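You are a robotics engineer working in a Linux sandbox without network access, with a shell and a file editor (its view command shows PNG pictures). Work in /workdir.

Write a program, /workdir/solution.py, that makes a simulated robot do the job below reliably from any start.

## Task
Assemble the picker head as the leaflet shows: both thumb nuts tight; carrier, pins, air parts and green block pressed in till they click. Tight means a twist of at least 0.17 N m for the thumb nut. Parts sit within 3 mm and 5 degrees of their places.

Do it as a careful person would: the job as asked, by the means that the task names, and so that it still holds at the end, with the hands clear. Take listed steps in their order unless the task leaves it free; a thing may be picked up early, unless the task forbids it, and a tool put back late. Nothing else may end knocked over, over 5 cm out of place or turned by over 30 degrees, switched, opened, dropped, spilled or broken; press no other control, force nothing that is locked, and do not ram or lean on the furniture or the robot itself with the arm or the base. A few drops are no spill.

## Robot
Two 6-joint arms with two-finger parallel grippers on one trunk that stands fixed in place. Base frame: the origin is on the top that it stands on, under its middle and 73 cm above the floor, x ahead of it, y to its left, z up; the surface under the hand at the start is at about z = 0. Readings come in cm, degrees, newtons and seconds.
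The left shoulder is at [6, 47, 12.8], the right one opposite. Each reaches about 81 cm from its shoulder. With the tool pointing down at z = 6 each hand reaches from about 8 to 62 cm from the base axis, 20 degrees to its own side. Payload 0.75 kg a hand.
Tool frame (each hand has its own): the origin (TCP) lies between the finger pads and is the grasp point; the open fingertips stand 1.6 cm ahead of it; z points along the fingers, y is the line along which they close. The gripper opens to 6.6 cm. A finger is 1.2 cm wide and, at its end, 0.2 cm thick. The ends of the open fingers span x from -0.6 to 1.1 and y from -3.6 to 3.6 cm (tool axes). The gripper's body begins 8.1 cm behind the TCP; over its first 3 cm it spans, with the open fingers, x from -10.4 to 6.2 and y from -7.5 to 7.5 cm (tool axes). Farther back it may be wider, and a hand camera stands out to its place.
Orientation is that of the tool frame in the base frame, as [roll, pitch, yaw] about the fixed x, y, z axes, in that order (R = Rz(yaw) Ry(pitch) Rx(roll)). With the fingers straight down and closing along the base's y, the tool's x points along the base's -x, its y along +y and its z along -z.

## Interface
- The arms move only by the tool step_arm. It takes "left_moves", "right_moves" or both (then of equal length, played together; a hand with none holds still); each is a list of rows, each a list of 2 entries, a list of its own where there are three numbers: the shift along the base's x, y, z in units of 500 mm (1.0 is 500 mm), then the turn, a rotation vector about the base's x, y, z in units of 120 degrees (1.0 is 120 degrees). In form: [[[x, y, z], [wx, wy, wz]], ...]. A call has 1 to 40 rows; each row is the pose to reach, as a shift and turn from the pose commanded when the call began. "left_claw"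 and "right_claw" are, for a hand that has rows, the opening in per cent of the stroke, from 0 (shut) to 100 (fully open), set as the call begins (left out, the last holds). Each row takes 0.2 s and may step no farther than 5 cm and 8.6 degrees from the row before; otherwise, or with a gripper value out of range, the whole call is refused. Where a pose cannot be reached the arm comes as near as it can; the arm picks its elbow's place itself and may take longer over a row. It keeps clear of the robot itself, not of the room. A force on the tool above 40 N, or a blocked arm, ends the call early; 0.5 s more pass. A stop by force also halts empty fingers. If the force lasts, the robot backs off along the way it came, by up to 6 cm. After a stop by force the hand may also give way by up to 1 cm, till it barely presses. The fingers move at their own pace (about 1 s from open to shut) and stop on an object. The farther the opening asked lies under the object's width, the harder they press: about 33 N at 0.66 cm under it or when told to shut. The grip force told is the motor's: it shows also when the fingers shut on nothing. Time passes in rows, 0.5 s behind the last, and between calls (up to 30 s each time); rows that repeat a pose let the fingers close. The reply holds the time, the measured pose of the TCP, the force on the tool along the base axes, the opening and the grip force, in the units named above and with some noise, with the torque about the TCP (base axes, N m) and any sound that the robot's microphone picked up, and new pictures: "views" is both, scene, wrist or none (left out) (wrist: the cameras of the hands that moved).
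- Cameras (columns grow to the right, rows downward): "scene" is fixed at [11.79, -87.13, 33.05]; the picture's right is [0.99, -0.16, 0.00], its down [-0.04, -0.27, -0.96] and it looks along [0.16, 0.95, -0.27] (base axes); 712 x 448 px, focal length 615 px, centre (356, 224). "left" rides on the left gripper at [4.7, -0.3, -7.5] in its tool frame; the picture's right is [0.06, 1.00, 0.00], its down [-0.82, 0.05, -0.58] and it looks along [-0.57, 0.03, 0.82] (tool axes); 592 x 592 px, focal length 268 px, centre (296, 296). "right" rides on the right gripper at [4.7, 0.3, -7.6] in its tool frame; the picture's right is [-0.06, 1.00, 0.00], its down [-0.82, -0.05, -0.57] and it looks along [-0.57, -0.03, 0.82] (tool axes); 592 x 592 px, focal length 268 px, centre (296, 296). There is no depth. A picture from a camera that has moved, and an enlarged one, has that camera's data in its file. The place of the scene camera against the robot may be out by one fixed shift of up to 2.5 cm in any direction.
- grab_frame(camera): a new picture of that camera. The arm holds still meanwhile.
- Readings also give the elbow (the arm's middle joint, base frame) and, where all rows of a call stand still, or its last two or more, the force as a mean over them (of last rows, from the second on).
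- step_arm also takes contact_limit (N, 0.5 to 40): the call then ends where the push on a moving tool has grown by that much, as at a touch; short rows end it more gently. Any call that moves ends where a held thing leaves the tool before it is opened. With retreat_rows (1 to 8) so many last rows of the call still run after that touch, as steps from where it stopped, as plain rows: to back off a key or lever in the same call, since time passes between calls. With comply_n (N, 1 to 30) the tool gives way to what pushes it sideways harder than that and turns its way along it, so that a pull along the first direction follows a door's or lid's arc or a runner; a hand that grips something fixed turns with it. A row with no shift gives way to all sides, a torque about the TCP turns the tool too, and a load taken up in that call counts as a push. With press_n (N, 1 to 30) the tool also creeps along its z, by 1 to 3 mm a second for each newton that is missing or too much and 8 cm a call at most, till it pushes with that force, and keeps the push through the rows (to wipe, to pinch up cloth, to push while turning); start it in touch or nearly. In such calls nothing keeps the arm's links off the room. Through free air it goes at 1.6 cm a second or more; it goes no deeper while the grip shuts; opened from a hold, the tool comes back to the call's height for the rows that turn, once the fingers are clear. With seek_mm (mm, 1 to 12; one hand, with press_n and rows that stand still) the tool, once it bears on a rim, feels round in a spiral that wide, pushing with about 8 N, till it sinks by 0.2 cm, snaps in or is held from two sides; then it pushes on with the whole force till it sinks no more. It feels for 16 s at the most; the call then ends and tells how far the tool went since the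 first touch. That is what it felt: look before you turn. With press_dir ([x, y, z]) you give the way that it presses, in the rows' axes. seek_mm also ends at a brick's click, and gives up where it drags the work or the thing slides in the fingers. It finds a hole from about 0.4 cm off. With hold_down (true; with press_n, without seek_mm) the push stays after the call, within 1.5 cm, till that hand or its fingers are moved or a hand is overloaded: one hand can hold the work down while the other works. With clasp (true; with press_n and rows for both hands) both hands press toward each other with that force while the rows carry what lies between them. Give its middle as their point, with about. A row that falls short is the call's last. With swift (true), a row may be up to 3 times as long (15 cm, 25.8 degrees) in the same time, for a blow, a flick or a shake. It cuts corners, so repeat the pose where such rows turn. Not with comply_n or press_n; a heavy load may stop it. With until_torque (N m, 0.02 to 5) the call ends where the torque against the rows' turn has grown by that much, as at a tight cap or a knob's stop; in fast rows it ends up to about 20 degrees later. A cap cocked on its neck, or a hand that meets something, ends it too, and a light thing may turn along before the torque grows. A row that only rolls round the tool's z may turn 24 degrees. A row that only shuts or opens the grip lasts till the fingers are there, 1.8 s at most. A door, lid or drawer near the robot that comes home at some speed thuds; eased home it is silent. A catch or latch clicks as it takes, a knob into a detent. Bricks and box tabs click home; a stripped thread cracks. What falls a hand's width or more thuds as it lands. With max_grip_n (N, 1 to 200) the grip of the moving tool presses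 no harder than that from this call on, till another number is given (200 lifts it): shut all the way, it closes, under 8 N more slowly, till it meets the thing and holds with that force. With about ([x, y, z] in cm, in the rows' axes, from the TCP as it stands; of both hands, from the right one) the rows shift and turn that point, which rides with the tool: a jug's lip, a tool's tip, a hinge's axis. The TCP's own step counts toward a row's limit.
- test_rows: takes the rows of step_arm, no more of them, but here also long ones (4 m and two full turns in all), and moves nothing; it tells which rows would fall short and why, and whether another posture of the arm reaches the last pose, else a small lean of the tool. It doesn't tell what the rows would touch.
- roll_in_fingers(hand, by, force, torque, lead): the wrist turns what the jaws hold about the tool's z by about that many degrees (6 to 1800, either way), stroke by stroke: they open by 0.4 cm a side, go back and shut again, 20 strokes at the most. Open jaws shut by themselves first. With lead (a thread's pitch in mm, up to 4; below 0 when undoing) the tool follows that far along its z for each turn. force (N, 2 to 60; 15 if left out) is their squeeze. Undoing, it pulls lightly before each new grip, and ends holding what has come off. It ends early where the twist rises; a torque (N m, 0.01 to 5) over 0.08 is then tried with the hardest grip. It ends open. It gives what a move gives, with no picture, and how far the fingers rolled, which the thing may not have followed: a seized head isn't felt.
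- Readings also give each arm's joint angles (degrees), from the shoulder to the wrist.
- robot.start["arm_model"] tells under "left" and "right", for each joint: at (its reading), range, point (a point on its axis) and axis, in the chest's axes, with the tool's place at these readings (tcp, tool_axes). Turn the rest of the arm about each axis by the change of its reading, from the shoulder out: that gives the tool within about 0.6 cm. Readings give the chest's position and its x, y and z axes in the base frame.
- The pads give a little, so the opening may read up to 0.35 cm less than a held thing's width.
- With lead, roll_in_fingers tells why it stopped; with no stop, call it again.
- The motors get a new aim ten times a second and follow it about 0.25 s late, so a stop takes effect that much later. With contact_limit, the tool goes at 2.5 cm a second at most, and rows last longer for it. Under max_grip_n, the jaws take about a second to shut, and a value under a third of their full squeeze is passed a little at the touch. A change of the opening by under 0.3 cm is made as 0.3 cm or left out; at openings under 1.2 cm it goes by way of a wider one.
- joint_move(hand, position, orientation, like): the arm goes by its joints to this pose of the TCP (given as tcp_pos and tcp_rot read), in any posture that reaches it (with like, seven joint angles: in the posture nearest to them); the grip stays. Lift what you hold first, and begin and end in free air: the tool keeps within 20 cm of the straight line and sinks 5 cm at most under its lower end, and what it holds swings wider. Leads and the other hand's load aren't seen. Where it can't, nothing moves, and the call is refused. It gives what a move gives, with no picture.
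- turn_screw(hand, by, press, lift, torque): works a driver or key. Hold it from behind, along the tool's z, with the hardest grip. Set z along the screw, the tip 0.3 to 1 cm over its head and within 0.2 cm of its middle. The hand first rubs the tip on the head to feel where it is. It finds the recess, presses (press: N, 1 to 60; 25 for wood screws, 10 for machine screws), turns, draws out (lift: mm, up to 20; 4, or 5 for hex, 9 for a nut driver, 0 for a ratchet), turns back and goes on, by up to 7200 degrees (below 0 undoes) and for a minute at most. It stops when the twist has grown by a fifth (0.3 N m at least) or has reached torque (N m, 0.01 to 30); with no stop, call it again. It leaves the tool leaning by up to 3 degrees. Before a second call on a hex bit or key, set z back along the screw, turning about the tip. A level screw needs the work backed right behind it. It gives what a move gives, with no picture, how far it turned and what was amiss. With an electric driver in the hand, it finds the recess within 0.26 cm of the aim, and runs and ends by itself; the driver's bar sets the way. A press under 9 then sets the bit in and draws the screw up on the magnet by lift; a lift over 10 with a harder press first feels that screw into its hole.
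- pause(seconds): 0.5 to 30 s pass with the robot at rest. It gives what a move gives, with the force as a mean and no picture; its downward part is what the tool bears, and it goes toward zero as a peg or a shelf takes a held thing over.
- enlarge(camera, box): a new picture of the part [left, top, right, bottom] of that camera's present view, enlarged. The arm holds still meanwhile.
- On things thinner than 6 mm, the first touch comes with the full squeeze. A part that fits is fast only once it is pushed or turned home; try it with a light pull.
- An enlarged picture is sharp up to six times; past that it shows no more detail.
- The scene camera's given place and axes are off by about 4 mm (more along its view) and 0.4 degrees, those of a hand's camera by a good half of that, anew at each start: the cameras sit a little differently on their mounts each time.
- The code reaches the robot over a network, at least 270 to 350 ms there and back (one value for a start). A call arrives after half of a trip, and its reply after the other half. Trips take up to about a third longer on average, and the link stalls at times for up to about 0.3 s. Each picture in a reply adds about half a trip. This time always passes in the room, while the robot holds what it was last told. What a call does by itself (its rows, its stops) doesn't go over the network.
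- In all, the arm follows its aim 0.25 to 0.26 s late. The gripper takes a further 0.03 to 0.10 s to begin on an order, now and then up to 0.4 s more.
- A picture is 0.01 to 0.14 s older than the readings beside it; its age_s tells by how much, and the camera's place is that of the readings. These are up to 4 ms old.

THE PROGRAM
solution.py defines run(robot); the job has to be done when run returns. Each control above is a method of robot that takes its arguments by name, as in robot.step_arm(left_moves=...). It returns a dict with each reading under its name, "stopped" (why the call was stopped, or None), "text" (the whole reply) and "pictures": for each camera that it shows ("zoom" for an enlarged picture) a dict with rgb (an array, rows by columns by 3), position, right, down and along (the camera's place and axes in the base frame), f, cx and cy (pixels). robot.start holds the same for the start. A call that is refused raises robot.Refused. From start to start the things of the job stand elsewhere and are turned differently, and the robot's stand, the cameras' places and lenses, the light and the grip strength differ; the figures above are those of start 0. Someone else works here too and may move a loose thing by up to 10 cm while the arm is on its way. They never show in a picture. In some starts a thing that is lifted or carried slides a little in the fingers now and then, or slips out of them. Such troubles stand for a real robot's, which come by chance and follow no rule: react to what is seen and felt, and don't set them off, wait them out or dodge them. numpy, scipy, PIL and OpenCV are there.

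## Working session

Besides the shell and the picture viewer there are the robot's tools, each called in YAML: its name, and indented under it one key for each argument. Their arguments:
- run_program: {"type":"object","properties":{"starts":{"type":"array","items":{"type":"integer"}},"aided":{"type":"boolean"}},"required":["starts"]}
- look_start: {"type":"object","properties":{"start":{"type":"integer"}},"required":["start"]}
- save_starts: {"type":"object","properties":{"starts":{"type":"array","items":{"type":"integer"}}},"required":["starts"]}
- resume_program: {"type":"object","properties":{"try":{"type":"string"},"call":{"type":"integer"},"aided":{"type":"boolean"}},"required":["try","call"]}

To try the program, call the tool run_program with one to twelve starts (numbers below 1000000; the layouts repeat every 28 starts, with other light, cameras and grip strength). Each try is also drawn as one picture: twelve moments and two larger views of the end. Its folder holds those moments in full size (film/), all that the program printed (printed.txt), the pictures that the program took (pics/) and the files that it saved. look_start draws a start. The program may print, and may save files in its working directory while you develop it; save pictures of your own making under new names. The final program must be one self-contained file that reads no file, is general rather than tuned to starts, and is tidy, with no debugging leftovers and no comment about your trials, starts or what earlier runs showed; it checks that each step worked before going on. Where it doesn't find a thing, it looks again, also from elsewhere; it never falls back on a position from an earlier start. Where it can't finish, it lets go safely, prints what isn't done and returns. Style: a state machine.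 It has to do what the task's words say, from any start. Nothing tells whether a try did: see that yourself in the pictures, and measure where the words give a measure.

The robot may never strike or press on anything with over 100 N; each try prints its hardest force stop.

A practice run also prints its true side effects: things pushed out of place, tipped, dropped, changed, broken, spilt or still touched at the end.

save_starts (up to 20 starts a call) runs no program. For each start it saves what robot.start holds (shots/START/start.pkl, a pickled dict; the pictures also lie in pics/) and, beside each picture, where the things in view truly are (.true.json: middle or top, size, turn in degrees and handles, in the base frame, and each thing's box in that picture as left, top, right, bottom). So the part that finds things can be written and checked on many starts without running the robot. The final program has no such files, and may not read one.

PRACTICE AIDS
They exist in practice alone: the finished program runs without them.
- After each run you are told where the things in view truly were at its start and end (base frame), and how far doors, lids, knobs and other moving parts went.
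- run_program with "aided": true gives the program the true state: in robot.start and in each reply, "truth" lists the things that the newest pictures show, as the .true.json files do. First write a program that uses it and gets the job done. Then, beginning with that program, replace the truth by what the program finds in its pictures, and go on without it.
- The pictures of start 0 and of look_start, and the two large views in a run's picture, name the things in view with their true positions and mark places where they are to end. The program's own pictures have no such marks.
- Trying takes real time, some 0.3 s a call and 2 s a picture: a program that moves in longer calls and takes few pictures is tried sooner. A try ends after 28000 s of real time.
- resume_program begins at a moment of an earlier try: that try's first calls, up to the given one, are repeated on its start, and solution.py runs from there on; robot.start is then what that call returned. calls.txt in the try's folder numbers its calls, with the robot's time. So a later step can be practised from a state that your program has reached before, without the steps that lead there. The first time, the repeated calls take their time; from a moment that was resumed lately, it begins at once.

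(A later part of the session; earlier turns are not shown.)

```bash
cd /workdir && cat src/c_models.py
```

```text
# ----------------------------------------------------------------------------
# Drawings of the fixture, the parts and the gripper. The bench frame has its
# origin on the table under the flange's middle; a part's origin is its middle.
# ----------------------------------------------------------------------------

MAT_TOP, FLANGE_TOP, STUD_TOP = 0.8, 2.6, 10.1
MAT_MIDDLE, MAT_SIZE = np.array([-3.5, 0.0]), np.array([26.8, 61.8])
STUD_Y = 4.5
PORT = (-3.6, 7.8)
POCKET = (2.6, 8.2)
PIN_SPACING = 1.25
RACK_TOP, SPACER_TOP = 2.17, 1.6
PIN_HOLES = [(6.0, y) for y in (-17.0, -20.0, -23.0, -26.0)]
SPACERS = [(5.3, 21.5), (-3.1, 21.5)]

# The levels that a part may rest on, from the topmost on: middle, size and height.
LEVELS = np.array([(*at, 1.0, 1.0, 1.0) for at in PIN_HOLES] + [(*at, 4.0, 12.0, SPACER_TOP) for at in SPACERS] + [
    (6.0, -21.5, 2.6, 12.4, RACK_TOP), (-2.0, -21.5, 4.0, 13.15, RACK_TOP), (0, 0, 11.14, 19.92, FLANGE_TOP),
    (*MAT_MIDDLE, *MAT_SIZE, MAT_TOP + 0.03), (0, 0, np.inf, np.inf, 0)])
FINGERTIP = np.array([0.33, 0.0, 1.6])


def flange_shape():
    s = Shape(0.25).block(11.14, 19.92, MAT_TOP + 0.05, FLANGE_TOP, 0.45)
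    for side, colour in ((1, BLUE), (-1, WARM)):
        stud = [(FLANGE_TOP, 0.3), (STUD_TOP - 0.1, 0.3), (STUD_TOP, 0.2)]
        s.lathe(stud, at=(0, side * STUD_Y), sides=16, creases=[2])
        port = (PORT[0], side * PORT[1])
        s.mark(circle(1.3), FLANGE_TOP, port, weight=2).mark(circle(0.915), FLANGE_TOP, port, weight=2)
        s.mark(circle(0.54), FLANGE_TOP, port, weight=2).cap(circle(1.1, 12) + port, FLANGE_TOP, [1], colour)
    s.hole(oblong(3.1, 2.5, 0.1), oblong(3.4, 2.8, 0.25), FLANGE_TOP, 0.15, POCKET, weight=2)
    return s.hole(oblong(2.66, 1.06, 0.1), oblong(2.9, 1.3, 0.22), FLANGE_TOP, 0.12, (POCKET[0], -POCKET[1]), weight=2)


def bench_shape():
    s = flange_shape().block(*MAT_SIZE, 0, MAT_TOP + 0.03, 0.4, at=MAT_MIDDLE)
    s.mark(oblong(25.95, 61.0, 0.4), MAT_TOP + 0.05, MAT_MIDDLE)
    s.block(4.0, 13.15, MAT_TOP + 0.05, 2.17, 0.25, at=(-2.0, -21.5))
    s.mark(circle(0.48), 2.17, (-2.0, -16.5)).mark(circle(0.48), 2.17, (-2.0, -21.0))
    s.mark(oblong(3.0, 1.28, 0.1), 2.17, (-2.0, -26.0))
    return s.block(2.6, 12.4, MAT_TOP + 0.05, 2.17, 0.25, at=(6.0, -21.5))


def leaflet_shape():
    """The board that the leaflet leans on; its origin is under the middle of its lower edge."""
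    s, face = Shape(0.6), unit((-0.87, 0, 0.49))
    corners = np.array([(0, -21.1, 0.55), (0, 21.1, 0.55), (14.85, 21.1, 26.7), (14.85, -21.1, 26.7)])
    for a, b in zip(corners, np.roll(corners, -1, 0)):
        s.line(a, b, face, face)
    s.solids.append(Solid.around([(x, y, z) for x, z in ((-0.3, 0), (14.9, 26.8), (18, 0)) for y in (-21.2, 21.2)]))
    return s


def column(x, y, radius, height):
    return Solid.around([(x + u, y + v, z) for u, v in circle(radius, 12) for z in (0, height)])


def air_part_foot(hex_colour):
    s = Shape(0.08).lathe([(0, 0.27), (0.13, 0.395), (0.92, 0.395)], sides=24, colour=WARM, creases=[0])
    return s.lathe([(0.92, 0.79), (1.6, 0.79)], sides=6, colour=hex_colour)


def fitting_shape():
    s = air_part_foot(GREY).lathe([(1.6, 0.68), (3.19, 0.68)], colour=BLUE, creases=[])
    s.lathe([(3.19, 0.73), (3.46, 0.73), (3.5, 0.69)], colour=BLUE, creases=[0, 2])
    return s.mark(circle(0.35), 3.5).cap(circle(0.55, 8), 3.5, [1], BLUE)


def silencer_shape():
    s = air_part_foot(WARM).lathe([(1.6, 0.645), (3.22, 0.645), (3.6, 0.415)], colour=WARM, creases=[2])
    return s.cap(circle(0.3, 8), 3.6, [1], WARM)


def terminal_shape():
    s = Shape(0.1).block(2.6, 1.0, 0, 0.9, 0.15, (0.12, 0), colour=GREEN, creases=[1])
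    s.block(3.0, 1.5, 0.9, 3.05, 0.2, (0, 0.08), colour=GREEN, creases=[0, 1])
    return s.cap(oblong(2.6, 1.1, 0.3), 3.05, [1], GREEN)


def reader_shape():
    s = Shape(0.12).block(3.0, 2.4, 0, 3.1, 0.2, (0.16, 0), colour=DARK)
    s.block(3.0, 2.4, 3.1, 5.05, 0.2, (0, 0.1), colour=WARM, creases=[1]).cap(oblong(2.5, 2.0, 0.4), 5.05, [1], WARM)
    return s.lathe([(5.05, 0.74), (5.2, 0.74)]).mark(circle(0.5), 5.2)


def spring_shape():
    s = Shape(0.1).lathe([(0, 1.0), (0.12, 1.11), (2.08, 1.11), (2.2, 1.0)], colour=RED, creases=[])
    s.mark(circle(0.83), 2.08, weight=0.5).mark(circle(0.83), 0.12, up=-1, weight=0.5)
    return s.cap(circle(0.98), 2.2, [1], RED).cap(circle(0.98), 0, [1], RED, -1)


def piston_shape():
    s = Shape(0.1).lathe([(0, 1.03), (0.16, 1.19), (0.6, 1.19), (0.89, 1.19), (1.35, 1.19)], colour=WARM,
                         creases=[0, 2, 3, 4])
    s.cap(circle(0.9, 24), 1.35, [1], WARM).cap(circle(0.7, 12), 0, [1], WARM, -1)
    return s.lathe([(1.35, 0.6), (5.27, 0.6), (5.4, 0.47)], colour=GREY, creases=[0, 2])


def nut_shape():
    s = Shape(0.1).lathe([(0, 0.6), (0.5, 0.6)], colour=WARM).lathe([(0.5, 1.21), (1.6, 1.21)], colour=WARM)
    s.bore(0.32, 1.6, 0.06).bore(0.32, 0, 0.06, up=-1)
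    return s.cap(circle(1, 12), 1.6, [0.6, 1], WARM).cap(circle(1, 12), 0.5, [0.8, 1], WARM, -1)


def carrier_shape():
    s = Shape(0.12).lathe([(0, 1.0), (0.9, 1.0)]).block(4.4, 4.4, 0.9, 2.3, 0.65, colour=GREY)
    for x in (1, -1):
        for y in (1, -1):
            s.bore(0.31, 2.3, 0.1, at=(x * PIN_SPACING, y * PIN_SPACING), weight=2)
    return s.bore(0.6, 0, 0.1, up=-1).cap(circle(1, 8), 2.3, [0.4, 1], GREY)


def pin_shape():
    s = Shape(0.06).lathe([(0, 0.2), (0.1, 0.3), (0.9, 0.3)], sides=16, creases=[])
    s.lathe([(0.9, 0.55), (2.42, 0.55)], sides=24, colour=DARK)
    return s.lathe([(2.42, 0.15), (4.07, 0.15), (4.5, 0.05)], sides=16, creases=[])


def stack_shape(height, colour, top_bore=0.0, bottom_bore=0.0):
    """A part that goes over both studs."""
    s = Shape(0.2).block(5.2, 11.6, 0, height, 0.33, colour=colour)
    for z, up, bore in ((height, 1, top_bore), (0, -1, bottom_bore)):
        for side in (1, -1):
            s.bore(0.37, z, 0.07, at=(0, side * STUD_Y), up=up, weight=2)
        if bore:
            s.bore(bore, z, 0.08, up=up, weight=2)
        s.cap(oblong(4.4, 10.0, 1.5), z, [0.7, 1], colour, up)
    return s


def finger_slabs(opening):
    """Both fingers, each as a wedge and its root: arrays of 2 x 2 x 2 corners."""
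    wedge = [[[(x, y, z) for x in xs] for y in ys]
             for xs, ys, z in (((-0.16, 0.82), (-0.02, 0.18), 1.6), ((-2.23, 1.88), (0.56, 2.85), -4.0))]
    root = [[[(x, y, z) for x in (-2.5, 2.5)] for y in (0.55, 3.3)] for z in (-3.5, -8.1)]
    return [(np.array(slab) + (0, opening / 2, 0)) * (1, side, 1) for side in (1, -1) for slab in (wedge, root)]


def finger_solids(opening):
    return [Solid.around(slab.reshape(-1, 3)) for slab in finger_slabs(opening)]


def slab_points(slab, spacing, layers=None):
    """Points on the surface of a slab of 2 x 2 x 2 corners, layer by layer."""
    points = []
    for share in np.linspace(0, 1, int(norm(slab[1, 0, 0] - slab[0, 0, 0]) / spacing) + 2) if layers is None else layers:
        (a, b), (c, d) = slab[0] + share * (slab[1] - slab[0])
        us, vs = (np.linspace(0, 1, int(norm(e - a) / spacing) + 2) for e in (b, c))
        points += [a + u * (b - a) + v * (c - a) for u in us for v in vs
                   if share in (0, 1) or u in (0, 1) or v in (0, 1)]
    return np.array(points)


@functools.lru_cache(maxsize=None)
def hand_points(opening):
    """Points on the gripper's surface, each with the room that it should be given."""
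    slabs = finger_slabs(opening)
    points = [slab_points(wedge, 0.5, (0, 0.06, 0.13, 0.2, 0.28, 0.37)) for wedge in slabs[::2]]
    points += [slab_points(wedge, 0.9, (0.48, 0.6, 0.73, 0.86, 0.99)) for wedge in slabs[::2]]
    points += [slab_points(root, 1.3) for root in slabs[1::2]]
    for xs, ys, zs in (((-2.0, 2.0), (-7.5, 7.5), (-8.1, -10.5)), ((2.0, 6.2), (-0.9, 0.9), (-7.5, -11.0)),
                       ((-3.5, 3.5), (-3.5, 3.5), (-10.5, -24.0))):
        points.append(slab_points(np.array([[[(x, y, z) for x in xs] for y in ys] for z in zs]), 1.4))
    depth_camera = (((-10.4, -8.2), (-12.0, -10.2)), ((-6.8, -10.6), (-8.4, -12.6)))
    points.append(slab_points(np.array([[[(x, y, z) for x, z in ends] for y in (-2.1, 2.1)] for ends in depth_camera]), 1.4))
    points = np.vstack(points)
    return points, np.interp(-points[:, 2], (-1.6, 0, 4, 9), (0.03, 0.12, 0.4, 0.8))


def finger_outline(opening):
    """The fingers' edges as the hand's camera sees them."""
    s = Shape(0.08)
    far_tip, near_tip = np.array([-0.157, -0.02, 1.608]), np.array([0.816, -0.02, 1.608])
    lines = ((far_tip, np.array([-1.86, 0.463, -3.0])), (far_tip, near_tip),
             (near_tip + (0, 0.2, 0), np.array([0.816 + 0.48, 1.385, -0.93])))
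    for side in (1, -1):
        for ends in lines:
            a, b = ((end + (0, opening / 2, 0)) * (1, side, 1) for end in ends)
            s.line(a + 0.04 * (b - a), b - 0.1 * (b - a), -EZ, -EZ, weight=1 if ends is not lines[1] else 3)
    return s
```

```bash
cd /workdir && cat src/d_arm.py
```

```text
# ----------------------------------------------------------------------------
# An arm: its kinematics, their calibration against the bench, and its moves.
# ----------------------------------------------------------------------------

UPPER_ARM, ELBOW_BEND, FOREARM, HAND = math.hypot(5.95, 30.0), math.atan2(5.95, 30.0), 30.0, 19.98
LINKS = (((0, 0, 0), EZ), ((0, 0, 0), EY), ((5.95, 0, 30), EY), ((0, 0, 20), EZ), ((0, 0, 10), EY), ((0, 0, HAND), EZ))
LOWEST = np.radians([-170, -100, 18, -165, 4, -170])
HIGHEST = np.radians([170, 68, 173, 165, 122, 170])
STIFFNESS = np.degrees([1.6, 2.07, 3.15, 0.55, 1.2, 0.14])
LOAD_SHARE = 0.53
REST = 3
LEAST_STEP = np.radians([0.04, 0.06, 0.06, 0.1, 0.08, 0.2])
STROKE = 6.6


def forward(q):
    """The tool's pose from the shoulder, and a point and the direction of each joint's axis."""
    p, r, points, axes = np.zeros(3), np.eye(3), [], []
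    for angle, (link, axis) in zip(q, LINKS):
        p = p + r @ link
        r = r @ rot(axis * angle)
        points.append(p)
        axes.append(r @ axis)
    return pose(p, r), np.array(points), np.array(axes)


def inverse(t):
    """Joint angles for tool poses from the shoulder, with the wrist bent downward; NaN where out of reach."""
    wrist = t[..., :3, 3] - HAND * t[..., :3, 2]
    level = np.hypot(wrist[..., 0], wrist[..., 1])
    cosine = (level ** 2 + wrist[..., 2] ** 2 - UPPER_ARM ** 2 - FOREARM ** 2) / (2 * UPPER_ARM * FOREARM)
    bend = np.where(np.abs(cosine) < 1, np.arccos(np.clip(cosine, -1, 1)), np.nan)
    waist = np.arctan2(wrist[..., 1], wrist[..., 0])
    lean = np.arctan2(level, wrist[..., 2]) - np.arctan2(FOREARM * np.sin(bend), UPPER_ARM + FOREARM * np.cos(bend))
    c1, s1, c2, s2 = (f(a)[..., None] for a in (waist, lean + bend) for f in (np.cos, np.sin))
    out = c1 * t[..., 0, :3] + s1 * t[..., 1, :3]
    x, y, z = c2 * out - s2 * t[..., 2, :3], c1 * t[..., 1, :3] - s1 * t[..., 0, :3], s2 * out + c2 * t[..., 2, :3]
    return np.stack([waist, lean - ELBOW_BEND, bend + ELBOW_BEND, np.arctan2(y[..., 2], x[..., 2]),
                     np.arccos(np.clip(z[..., 2], -1, 1)), np.arctan2(z[..., 1], -z[..., 0])], -1)


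def about(point, frame, centre):
    """Turns a twist about point, in the axes of frame, into the same twist about centre."""
    return np.block([[frame, skew(point - centre) @ frame], [np.zeros((3, 3)), frame]])


class Arm:
    """Joint angles q are as the motors read them; tool() and camera() are the true poses on the bench."""

    OFFSETS, MOUNT, BASE, DRIFT = slice(0, 6), slice(6, 12), slice(12, 18), slice(18, 24)

    def __init__(self, robot, hand):
        self.robot, self.hand = robot, hand
        self.side = 1 if hand == "left" else -1
        self.shoulder = pose((6.0, 47.0 * self.side, 12.8))
        self.stand = np.eye(4)
        self.state = np.zeros(24)
        self.covariance = block_diag(np.diag(np.radians([1.5, 2, 2, 3, 2, 2]) ** 2), spread(0.25, 0.25),
                                     spread((3, 3, 0.4), (0.3, 0.3, 3)), spread(0.05, 0.12))
        self.weight = 0.0
        self.q = np.zeros(6)
        self.take(robot.start)
        self.aim, self.aim_doubt = self.reading, 10.0
        self.extra_lag = np.zeros((2, 6))
        self.claw = self.opening
        self.given_mount = inv(self.reading) @ View.given_pose(robot.start["pictures"][hand])

    # Readings and calibration

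    def take(self, reply):
        """Takes over the readings of a reply."""
        hand = self.hand
        self.reading = pose(reply[hand + "_tcp_pos"],
                            Rotation.from_euler("xyz", reply[hand + "_tcp_rot"], degrees=True).as_matrix())
        told = np.radians(reply[hand + "_joint angles"])[[0, 1, 3, 4, 5, 6]]
        told[[0, 3, 5]] *= -self.side
        before, self.q = self.q, self.angles_at(self.reading, told)
        self.opening = reply[hand + "_opening"]
        self.force = np.array(reply.get(hand + "_mean force") or reply[hand + "_wrist_force"], float)
        self.torque = np.array(reply[hand + "_wrist_torque"], float)
        keep = math.exp(-norm((self.q - before) * (1, 1, 1, 0.5, 0.5, 0.3)) / 0.35)
        self.state[self.DRIFT] *= keep
        self.covariance[self.DRIFT] *= keep
        self.covariance[:, self.DRIFT] *= keep
        looseness = spread(0.05, 0.12)
        self.covariance[self.DRIFT, self.DRIFT] += (1 - keep ** 2) * looseness + 0.03 * looseness

    def angles_at(self, reading, q):
        """Joint angles near q that give this reading of the tool's pose."""
        for _ in range(2):
            t, points, axes = forward(q)
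            jacobian = np.r_[np.cross(axes, t[:3, 3] - points).T / 20, axes.T]
            miss = twist_between(self.shoulder @ t, reading) / (20, 20, 20, 1, 1, 1)
            q = q + np.linalg.solve(jacobian.T @ jacobian + 0.01 * np.eye(6), jacobian.T @ miss)
        return q

    def base(self):
        nominal = self.stand @ self.shoulder
        return twisted(nominal, self.state[self.BASE], nominal[:3, 3])

    def mount(self):
        return twisted(self.given_mount, self.state[self.MOUNT], self.given_mount[:3, 3])

    def tool(self, q=None):
        t = self.base() @ forward((self.q if q is None else q) + self.state[self.OFFSETS])[0]
        return twisted(t, self.state[self.DRIFT], t[:3, 3])

    def camera(self):
        return self.tool() @ self.mount()

    def sensitivity(self, centre):
        """How the camera shifts and turns about centre with each calibrated quantity."""
        base = self.base()
        t, points, axes = forward(self.q + self.state[self.OFFSETS])
        t, points, axes = base @ t, apply(base, points), axes @ base[:3, :3].T
        return np.c_[np.r_[np.cross(axes, centre - points).T, axes.T],
                     about(apply(t, self.given_mount[:3, 3]), t[:3, :3], centre),
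                     about(base[:3, 3], np.eye(3), centre), about(t[:3, 3], np.eye(3), centre)]

    def learn(self, sensitivity, change, information):
        """A Kalman step: a fit with this information has moved the camera by change from where it was expected."""
        link = self.covariance @ sensitivity.T
        expected = sensitivity @ link
        self.state += link @ np.linalg.solve(expected, change)
        self.covariance -= link @ information @ np.linalg.solve(np.eye(6) + expected @ information, link.T)
        self.covariance = (self.covariance + self.covariance.T) / 2

    def postures(self, t):
        """Joint angles that bring the tool to the true poses t, NaN where there are none."""
        t = np.array(t)
        t[..., :3, 3] -= self.state[self.DRIFT][:3]
        t[..., :3, :3] = rot(-self.state[self.DRIFT][3:]) @ t[..., :3, :3]
        q = inverse(inv(self.base()) @ t) - self.state[self.OFFSETS]
        return np.where(((q > LOWEST) & (q < HIGHEST)).all(-1, keepdims=True), q, np.nan)

    def posture(self, t):
        q = self.postures(t)
        return q if np.isfinite(q).all() else None

    # Moves

    def call(self, name, **arguments):
        reply = getattr(self.robot, name)(**arguments)
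        self.take(reply)
        return reply

    def friction(self, q):
        """How far each joint's aim must lead it to move it backward and forward."""
        lever = UPPER_ARM * math.sin(q[1] + ELBOW_BEND) + FOREARM * math.sin(q[1] + q[2])
        torques = np.array([[-0.23, -0.7 - 0.05 * lever, -1.55, -0.085, -0.31, -0.025],
                            [0.23, 0.37 + 0.027 * lever, 1.35, 0.085, 0.31, 0.025]])
        return torques / STIFFNESS + self.extra_lag

    def lag(self):
        """How far each joint's aim leads it now against its friction, by the force reading."""
        _, points, axes = forward(self.q)
        force = self.force + self.weight * EZ
        return -(axes * (np.cross(points[4] - points, force) / 100 + self.torque)).sum(1) / STIFFNESS

    def giving(self, q, point=FINGERTIP):
        """How far each joint gives way to a newton that bears down on this point of the tool."""
        t, points, axes = forward(q + self.state[self.OFFSETS])
        return LOAD_SHARE * (axes * np.cross(apply(t, point) - points, -EZ)).sum(1) / 100 / STIFFNESS

    def find_aim(self, heading):
        """Corrects the record of the commanded pose, once the joints have moved freely this way and come to rest."""
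        lag, limits = self.lag(), self.friction(self.q)
        middle = limits.mean(0)
        faint = np.array([1, 0, 0, 1, 0, 1], bool)
        lag = np.where(faint, np.where(heading != 0, middle, np.clip(lag, *limits)), lag)
        self.extra_lag += 0.4 * np.clip(lag - middle, -0.012, 0.012) * (heading == [[-1], [1]])
        lag -= self.weight * self.giving(self.q)
        gain = self.aim_doubt / (self.aim_doubt + 1)
        self.aim, self.aim_doubt = blend(self.aim, self.shoulder @ forward(self.q + lag)[0], gain), gain

    def send(self, aims, **options):
        """Plays commanded poses as the rows of one call."""
        rows = [twist_between(self.aim, aim) for aim in aims]
        self.aim_doubt += 0.1 + norm(rows[-1] * (0.2, 0.2, 0.2, 10, 10, 10)) ** 2
        rows = [[(row[:3] / 50).tolist(), (np.degrees(row[3:]) / 120).tolist()] for row in rows]
        reply = self.call("step_arm", **{self.hand + "_moves": rows}, **options)
        self.aim = aims[-1]
        if reply["stopped"] or "press_n" in options:
            self.aim, self.aim_doubt = self.reading, 10.0
        return reply

    def aim_for(self, q, heading, extra=0.0):
        """The commanded pose that brings the joints to q, each turning its way against friction and the load."""
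        low, high = self.friction(q)
        ahead = (high + low) / 2 + heading * (high - low) / 2 - self.weight * self.giving(q) + extra
        ahead[2] = max(ahead[2], ELBOW_BEND + 0.06 - q[2])
        return self.shoulder @ forward(q + ahead)[0]

    def play(self, aims, stride=4.9, **options):
        """Goes through commanded poses, in as many rows and calls as that takes."""
        rows = [self.aim]
        for aim in aims:
            step = twist_between(rows[-1], aim)
            count = math.ceil(max(norm(step[:3]) / stride, math.degrees(norm(step[3:])) / 8.4, 1e-3))
            rows += [blend(rows[-1], aim, (k + 1) / count) for k in range(count)]
        for first in range(1, len(rows), 40):
            reply = self.send(rows[first:first + 40], **options)
            if reply["stopped"]:
                break
        return reply

    def follow(self, path, pace=3.5, free=True, **options):
        """Moves through joint angles. Each joint's aim runs ahead of it by as much as its friction holds it back.

        In free air that lead is taken off at the end, or the joints would creep on.
        """
        aims, q, before = [], self.q, self.q
        for goal in path:
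            heading = np.sign(goal - q) * (np.abs(goal - q) > LEAST_STEP)
            q = np.where(heading != 0, goal, q)
            aims.append(self.aim_for(q, heading))
        aims += aims[-1:] * REST + [self.aim_for(q, np.zeros(6))] * free
        reply = self.play(aims, min(1.35 * pace + 1, 4.9), **options)
        if free and not reply["stopped"]:
            self.find_aim(heading * (np.abs(self.q - before) > np.radians(0.2)))
        return reply

    def push(self, point, force, sink=0.15):
        """Pushes straight down at a point, leading each joint so that the tool keeps its place and lean."""
        lower = self.posture(lifted(self.tool(), -sink))
        heading = np.clip((lower - self.q) / np.abs(lower - self.q).max() * 10, -1, 1)
        lead = force * self.giving(self.q, apply(inv(self.tool()), point))
        return self.play([self.aim_for(lower, heading, lead)] * 3, 0.8)

    def relax(self):
        """Takes all push off the tool where it stands."""
        return self.play([self.aim_for(self.q, np.zeros(6))] * 2, 1.5)

    def line(self, target, pace=3.5):
        """Joint angles along the straight line to a true pose, or None if it leaves the arm's reach."""
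        start = self.tool()
        step = twist_between(start, target)
        count = math.ceil(max(norm(step[:3]) / pace, math.degrees(norm(step[3:])) / 6, 1e-3))
        path = [self.q]
        for k in range(count):
            path.append(self.posture(blend(start, target, (k + 1) / count)))
            if path[-1] is None or np.abs(path[-1] - path[-2]).max() > 1.0:
                return None
        return path[1:]

    def grip(self, opening, rows=1, **options):
        self.claw = opening
        return self.send([self.aim] * rows, **{self.hand + "_claw": float(np.clip(100 * opening / STROKE, 0, 100))},
                         **options)

    # Pictures

    def view(self, picture):
        into_camera = inv(self.mount())
        return View(picture, self.camera(), [s.moved(into_camera) for s in finger_solids(self.opening)])

    def shoot(self):
        return self.view(self.robot.grab_frame(camera=self.hand)["pictures"][self.hand])

    def zoom(self, whole, point, size):
        """An enlarged view, size cm wide, round a point in the whole view."""
        half = np.clip(size / 2 * whole.f / max(apply(inv(whole.pose), point)[2], 3), 50, 250)
        middle = np.clip(whole.project(point), half, whole.size - half)
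        box = [int(v) for v in (*(middle - half), *(middle - half + int(2 * half)))]
        return self.view(self.robot.enlarge(camera=self.hand, box=box)["pictures"]["zoom"])
```

```bash
cd /workdir && cat src/e_world.py src/f_find.py
```

```text
# ----------------------------------------------------------------------------
# What the robot knows of its bench, and how it looks at it.
# ----------------------------------------------------------------------------

class Trouble(Exception):
    """A step has not worked."""


class Kind:
    """A kind of part.

    fold: how many turns about its axis are alike (0: all); flips: whether both ends are alike.
    rests: its directions that point up when it is laid down; falls: others that may be found pointing up.
    holds: where it is gripped, as closing direction, width, height over its foot and the fingertips' reach past that.
    """

    def __init__(self, name, shape, hue, fold, rests, falls, holds, flips=False, rolls=(0,)):
        self.name, self.shape, self.hue, self.fold, self.flips = name, shape.centred(), hue, fold, flips
        self.rolls = rolls
        self.rests, self.ups, self.holds = [unit(up) for up in rests], [unit(up) for up in rests + falls], holds
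        self.corners = np.vstack([s.corners for s in shape.solids])
        self.height, self.radius = np.ptp(self.corners[:, 2]), np.linalg.norm(self.corners, axis=1).max()
        edges = shape.edges[:, :3]
        self.points = edges[np.unique(np.rint(edges / 0.4), axis=0, return_index=True)[1]]

    def rolling(self, t):
        """The covariance of its pose t that comes from its being round."""
        return block_diag(np.zeros((3, 3)), np.outer(t[:3, 2], t[:3, 2]) * (0 if self.fold else 0.1))

    def twins(self):
        """The turns that leave it as it is."""
        turns = [turn(EZ, a) for a in range(0, 360, 360 // (self.fold or 24))]
        return np.array([pose(r=r @ flip) for r in turns for flip in (np.eye(3), turn(EX, 180))[:1 + self.flips]])

    def yaws(self, up, step):
        """The headings that differ when it lies with this direction up."""
        if abs(up[2]) > 0.9:
            return np.arange(0, 360 / self.fold, step) if self.fold else [0]
        return np.arange(0, 180 if self.flips else 360, step)


FITTING = Kind("air fitting", fitting_shape(), BLUE, 0, [EY], [EZ, -EZ], [(EX, 1.4, 2.55, 0.35)], rolls=(0, 20, 40))
SILENCER = Kind("air silencer", silencer_shape(), WARM, 0, [EY], [EZ], [(EX, 1.3, 2.5, 0.35)], rolls=(0, 20, 40))
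TERMINAL = Kind("green block", terminal_shape(), GREEN, 2, [EY, EX], [EZ, -EZ],
                [(EX, 3.0, 2.0, 0.4), (EY, 1.5, 2.0, 0.5)])
READER = Kind("code reader", reader_shape(), WARM, 2, [EZ, EY, EX], [-EZ], [(EX, 3.0, 3.4, 0.7), (EY, 2.4, 3.4, 0.8)])
INSULATOR = Kind("insulating plate", stack_shape(0.8, RED), RED, 2, [EZ], [], [(EX, 5.2, 0.4, 0.6)], True)
CYLINDER = Kind("cylinder block", stack_shape(4.6, GREY, 1.24), GREY, 2, [EZ], [], [(EX, 5.2, 3.2, 0.9)])
SPRING = Kind("spring", spring_shape(), RED, 0, [EZ], [EY], [(EX, 2.22, 1.55, 0.5)], True)
PISTON = Kind("piston", piston_shape(), WARM, 0, [EZ], [(0, 1, -0.15)], [(EX, 1.2, 4.0, 0.4)])
END_PLATE = Kind("end plate", stack_shape(0.8, DARK, 0.7, 0.7), DARK, 2, [EZ], [], [(EX, 5.2, 0.4, 0.6)], True)
NUT = Kind("thumb nut", nut_shape(), WARM, 0, [EZ, EY], [-EZ], [(EX, 2.42, 1.05, 0.5)])
CARRIER = Kind("pin carrier", carrier_shape(), GREY, 4, [EZ, EY], [-EZ], [(EX, 4.4, 1.6, 0.65)])
PIN = Kind("pin", pin_shape(), DARK, 0, [EY], [EZ], [(EX, 1.1, 1.7, 0.45)])


class Part:
    """One part: where it was last seen, the views that showed it there, and whether it is mounted."""

    def __init__(self, kind, t, views=()):
        self.kind, self.views, self.mounted = kind, list(views), False
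        self.put(t)

    def put(self, t):
        self.pose = t
        self.solids = [s.moved(t) for s in self.kind.shape.solids]


class World:
    def __init__(self, robot):
        self.arms = [Arm(robot, "left"), Arm(robot, "right")]
        self.flange, self.bench, self.leaflet = flange_shape(), bench_shape(), leaflet_shape()
        self.parts = []
        self.furniture = {}

    def solids(self, but=()):
        return [s for part in self.parts if part not in but for s in part.solids]

    def floor(self, points):
        """The height of the bench under each point."""
        over = (np.abs(points[:, None, :2] - LEVELS[:, :2]) < LEVELS[:, 2:4] / 2).all(-1)
        return LEVELS[over.argmax(1), 4]

    def lowered(self, kind, t):
        """The pose t, shifted up or down till the part touches the bench."""
        points = apply(t, kind.points)
        return shifted(t, EZ * (self.floor(points) - points[:, 2]).max())

    def settled(self, kind, t):
        """The pose t, tipped over the bench's steps till the part's middle lies lowest."""
        axes, t = np.c_[circle(1, 8), np.zeros(8)], self.lowered(kind, t)
        for degrees in (8, 8, 8, 8, 4, 4, 4, 2, 2, 1):
            trials = [self.lowered(kind, pose(t[:3, 3], turn(axis, degrees) @ t[:3, :3])) for axis in axes]
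            t = min([t] + trials, key=lambda u: u[2, 3] + 0.004 * (u is not t))
        return t

    def room(self, points, wanted=0.0, but=(), far=2.5):
        """The least gap between the points and anything else, beyond the gap that each point wants."""
        solids = self.bench.solids + list(self.furniture.values()) + self.solids(but)
        wanted = np.broadcast_to(wanted, len(points))
        least = min(far, (points[:, 2] - wanted).min())
        bounds = np.array([s.bounds for s in solids]) + [[-far - 1], [far + 1]]
        for k in np.flatnonzero(((bounds[:, 0] < points.max(0)) & (bounds[:, 1] > points.min(0))).all(1)):
            near = ((points > bounds[k, 0]) & (points < bounds[k, 1])).all(1)
            if near.any():
                least = min(least, (solids[k].gap(points[near]) - wanted[near]).min())
        return least

    def hand_room(self, tool, opening, but=()):
        points, wanted = hand_points(round(opening * 5) / 5)
        return self.room(apply(tool, points), wanted, but)

    # Where the hands and their cameras are

    def find_bench(self, arm):
        """Looks for the flange in the arm's present view and anchors the bench frame on it."""
        view = arm.shoot()
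        middles = view.on_level([(u, v) for u in (120, 296, 472) for v in (60, 200, 340)], 0)
        for yaws in ((-8, 0, 8), range(16, 352, 8)):
            matches = [match_on_level(self.flange, pose(p, turn(EZ, yaw)), [view], 12, 0.4, grain=0.4)
                       for p in middles for yaw in yaws]
            fits = [fit_shape(self.bench, t, [view], spread(1.5, 4), blur=(6, 5, 4, 3, 2, 1.5))
                    for _, t in sorted(matches, key=lambda m: -m[0])[:3]]
            best = max(fits, key=lambda f: f.score)
            if best.score > 0.4:
                stand = inv(pose(best.pose[:3, 3] * (1, 1, 0), turn(EZ, heading_of(best.pose)))) @ arm.stand
                for each in self.arms:
                    each.stand = stand
                    self.furniture[each.hand] = column(*each.base()[:2, 3], 10, 22)
                self.furniture["mast"] = column(*stand[:2, 3], 5.5, 70)
                self.furniture["leaflet"] = Solid.around([(x, y, z) for x, z in ((11, 0), (26, 27), (35, 0))
                                                          for y in (-32, 32)])
                self.furniture["cloth"] = Solid.box((-16, 1), (-58, -36), (0, 4.5))
                return True
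        return False

    def calibrate_mount(self, arm):
        """Finds how the camera sits on the hand from the edges of the fingers."""
        whole = arm.shoot()
        views = [whole, arm.zoom(whole, apply(arm.tool(), FINGERTIP), arm.opening + 3)]
        sensitivity = np.zeros((6, len(arm.state)))
        sensitivity[:, arm.MOUNT] = about(arm.given_mount[:3, 3], np.eye(3), np.zeros(3))
        for view in views:
            view.pose, view.blinds = arm.mount(), []
        prior = sensitivity @ arm.covariance @ sensitivity.T
        fingers = finger_outline(arm.opening)
        fit = fit_shape(fingers, np.eye(4), views[:1], prior, blur=(8, 6, 4, 3, 2))
        fit = fit_shape(fingers, fit.pose, views, prior, blur=(3, 2, 1.5), prior=np.eye(4))
        if fit.score > 0.4:
            arm.learn(sensitivity, twist_between(np.eye(4), inv(fit.pose)), fit.information)
        return fit

    def localise(self, arm, views, centre, hidden=()):
        """Corrects the arm's calibration, and so the poses of views from one place, by the bench in them."""
        whole, blockers = views[0], self.solids() + list(hidden)
        sensitivity = arm.sensitivity(centre)
        prior = sensitivity @ arm.covariance @ sensitivity.T
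        per_cm = whole.f / norm(centre - whole.pose[:3, 3])
        doubt = per_cm * math.sqrt(np.trace(prior[:3, :3]) + 50 * np.trace(prior[3:, 3:]))
        starts = [np.eye(4)]
        if doubt > 4:
            starts += self._slid_benches(whole, centre, doubt, blockers)
        blur = [b for b in (8, 6, 4, 3, 2) if b < doubt + 2] + [1.5]
        fits = [fit_shape(self.bench, t, [whole], prior, blockers, blur, np.eye(4), centre, 250) for t in starts]
        fit = max(fits, key=lambda f: f.score)
        blur = (3, 2, 1.4) if len(views) > 1 else (1.2,)
        fit = fit_shape(self.bench, fit.pose, views, prior, blockers, blur, np.eye(4), centre)
        if fit.score > 0.3 and fit.count > 15:
            back = inv(fit.pose)
            arm.learn(sensitivity, np.r_[apply(back, centre) - centre, rotvec(back)], fit.information)
            for view in views:
                view.pose = arm.camera()
        return fit

    def _slid_benches(self, view, centre, doubt, blockers):
        """Poses of the bench, rolled and slid across the picture, that match its edges best."""
        eye, found = view.pose[:3, 3], []
        for roll in (-6, -3, 0, 3, 6) if doubt > 10 else (0,):
            t = twisted(np.eye(4), np.r_[0, 0, 0, unit(centre - eye) * math.radians(roll)], eye)
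            reach = int(min(1.2 * doubt + 3, 40))
            score, slide = best_slide(slide_scores(self.bench, t, view, reach, 2, 0, blockers, 200), 2, 2 * reach)
            shift = view.pose[:3, :2] @ slide * apply(inv(view.pose), centre)[2] / view.f
            found.append((score, shifted(t, shift)))
        return [t for _, t in sorted(found, key=lambda m: -m[0])[:2]]

    def look(self, arm, point, size=None, hidden=()):
        """A whole view and, with size, an enlarged one round point, both placed by the bench."""
        views = [arm.shoot()]
        if size:
            views.append(arm.zoom(views[0], point, size))
        self.localise(arm, views, point, hidden)
        return views

# ----------------------------------------------------------------------------
# Finding parts in views.
# ----------------------------------------------------------------------------

def quality(kind, fit, views, blockers):
    """How well a fitted part agrees with the views, in its edges and its colours, from 0 to 1."""
    inside, outside = colour_match(kind.shape, fit.pose, views, kind.hue, blockers)
    return (0.7 * fit.score + 0.3 * inside - 0.3 * outside) * min(1.0, fit.count / 15)


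def climb(world, kind, match, views, blockers, grain):
    """Turns a matched pose step by step, for as long as it matches better."""
    for size in np.array([0.5, 0.25]) / kind.radius:
        for _ in range(3):
            t = match[1]
            trials = [world.lowered(kind, twisted(t, np.r_[0, 0, 0, sign * size * axis], t[:3, 3]))
                      for axis in t[:3, :3].T[:3 if kind.fold else 2] for sign in (1, -1)]
            best = max((match_on_level(kind.shape, u, views, 0.5, 0.25, blockers, grain) for u in trials),
                       key=lambda m: m[0])
            if best[0] < match[0] + 0.005:
                break
            match = best
    return match


def resting_matches(world, kind, views, point, radius, blockers, grain):
    """The best match of each way that a part may lie within radius of a point, best first."""
    step = min(30, 60 / kind.radius)
    matches = []
    for up in kind.ups:
        for yaw in kind.yaws(up, step):
            t = world.lowered(kind, pose(point, turn(EZ, yaw) @ swing(up, EZ)))
            matches.append(match_on_level(kind.shape, t, views, radius, 0.25, blockers, grain))
    return sorted(matches, key=lambda m: -m[0])


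def fit_resting(world, kind, t, views, blockers):
    """Fits a part that rests on the bench, starting from pose t. Gives its quality and pose."""
    per_cm = max(v.f / norm(v.pose[:3, 3] - t[:3, 3]) for v in views)
    for blur in ((0.2, 0.12), (0.1, 0.07), (0.05, 0.04)):
        covariance = spread((0.4, 0.4, 0.06), 5) + kind.rolling(t)
        fit = fit_shape(kind.shape, t, views, covariance, blockers, np.maximum(np.array(blur) * per_cm, 1.2),
                        world.lowered(kind, t), most=250)
        t = fit.pose
    return quality(kind, fit, views, blockers), t


def recognise(world, kind, views, point, radius, guesses=(), but=()):
    """The quality and pose of the best part of this kind that lies within radius of a point."""
    blockers = world.bench.solids + world.solids(but)
    grain = max(0.1, radius / 25, 1.2 * min(norm(v.pose[:3, 3] - point) / v.f for v in views))
    matches = resting_matches(world, kind, views, point, radius, blockers, grain)
    chosen = []
    for match in matches:
        if len(chosen) < 3 and match[0] > 0.7 * matches[0][0] and all(differ(kind, match[1], m[1]) for m in chosen):
            chosen.append(match)
    starts = list(guesses)
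    for match in chosen:
        tipped = world.settled(kind, match[1])
        if differ(kind, tipped, match[1], 0.1, 4):
            starts.append(match_on_level(kind.shape, tipped, views, 0.6, 0.25, blockers, grain)[1])
        starts.append(climb(world, kind, match, views, blockers, grain)[1])
    return max((fit_resting(world, kind, t, views, blockers) for t in starts), key=lambda f: f[0], default=(0, None))


def nearest_twin(kind, t, like):
    """Of the poses that are the same as t for this kind of part, the one turned most like another pose."""
    twins = t @ kind.twins()
    best = twins[np.argmax(np.einsum("nij,ij->n", twins[:, :3, :3], like[:3, :3]))]
    return best if kind.fold else pose(best[:3, 3], swing(like[:3, 2], best[:3, 2]) @ like[:3, :3])


def differ(kind, a, b, cm=1.0, degrees=35):
    change = twist_between(a, nearest_twin(kind, b, a))
    return norm(change[:3]) > cm or math.degrees(norm(change[3:])) > degrees


def fit_held(arm, kind, in_hand, views, blockers):
    """The quality and the pose in the tool's frame of a held part, which may have slid or swung between the pads."""
    tool = arm.tool()
    frame = block_diag(tool[:3, :3], tool[:3, :3])
    per_cm = views[-1].f / norm(views[-1].pose[:3, 3] - tool[:3, 3])

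    def fitted(start, looseness):
        covariance = frame @ spread((looseness, 0.04, looseness), (1.5, 40 * looseness, 1.5)) @ frame.T
        t = tool @ start
        grip = t[:3, 3] + t[:3, 2] * ((apply(tool, FINGERTIP / 2) - t[:3, 3]) @ t[:3, 2])
        blur = np.maximum(np.array([0.12, 0.08, 0.05, 0.03]) * per_cm, 1.3)
        fit = max((fit_shape(kind.shape, t @ pose(r=turn(EZ, roll)), views, covariance + kind.rolling(t), blockers, blur,
                             centre=grip) for roll in kind.rolls), key=lambda f: f.score)
        return quality(kind, fit, views, blockers), inv(tool) @ fit.pose

    trials = []
    for degrees in (-30, -20, -10, 0, 10, 20, 30):
        for depth in (-0.5, 0, 0.5, 1.0):
            t = tool @ twisted(in_hand, np.r_[0, 0, depth, 0, math.radians(degrees), 0], FINGERTIP / 2)
            score, slide = best_slide(slide_scores(kind.shape, t, views[-1], 14, 4, 0.25, blockers), 4, 60)
            trials.append((score - 0.0005 * abs(degrees) - 0.03 * abs(depth),
                           inv(tool) @ shifted(t, views[-1].pose[:3, 1] * slide[1] / per_cm)))
    kept = fitted(in_hand, 0.1)
    moved = max((fitted(t, 0.3) for _, t in sorted(trials, key=lambda m: -m[0])[:2]), key=lambda f: f[0])
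    return moved if moved[0] > kept[0] + 0.04 else kept
```

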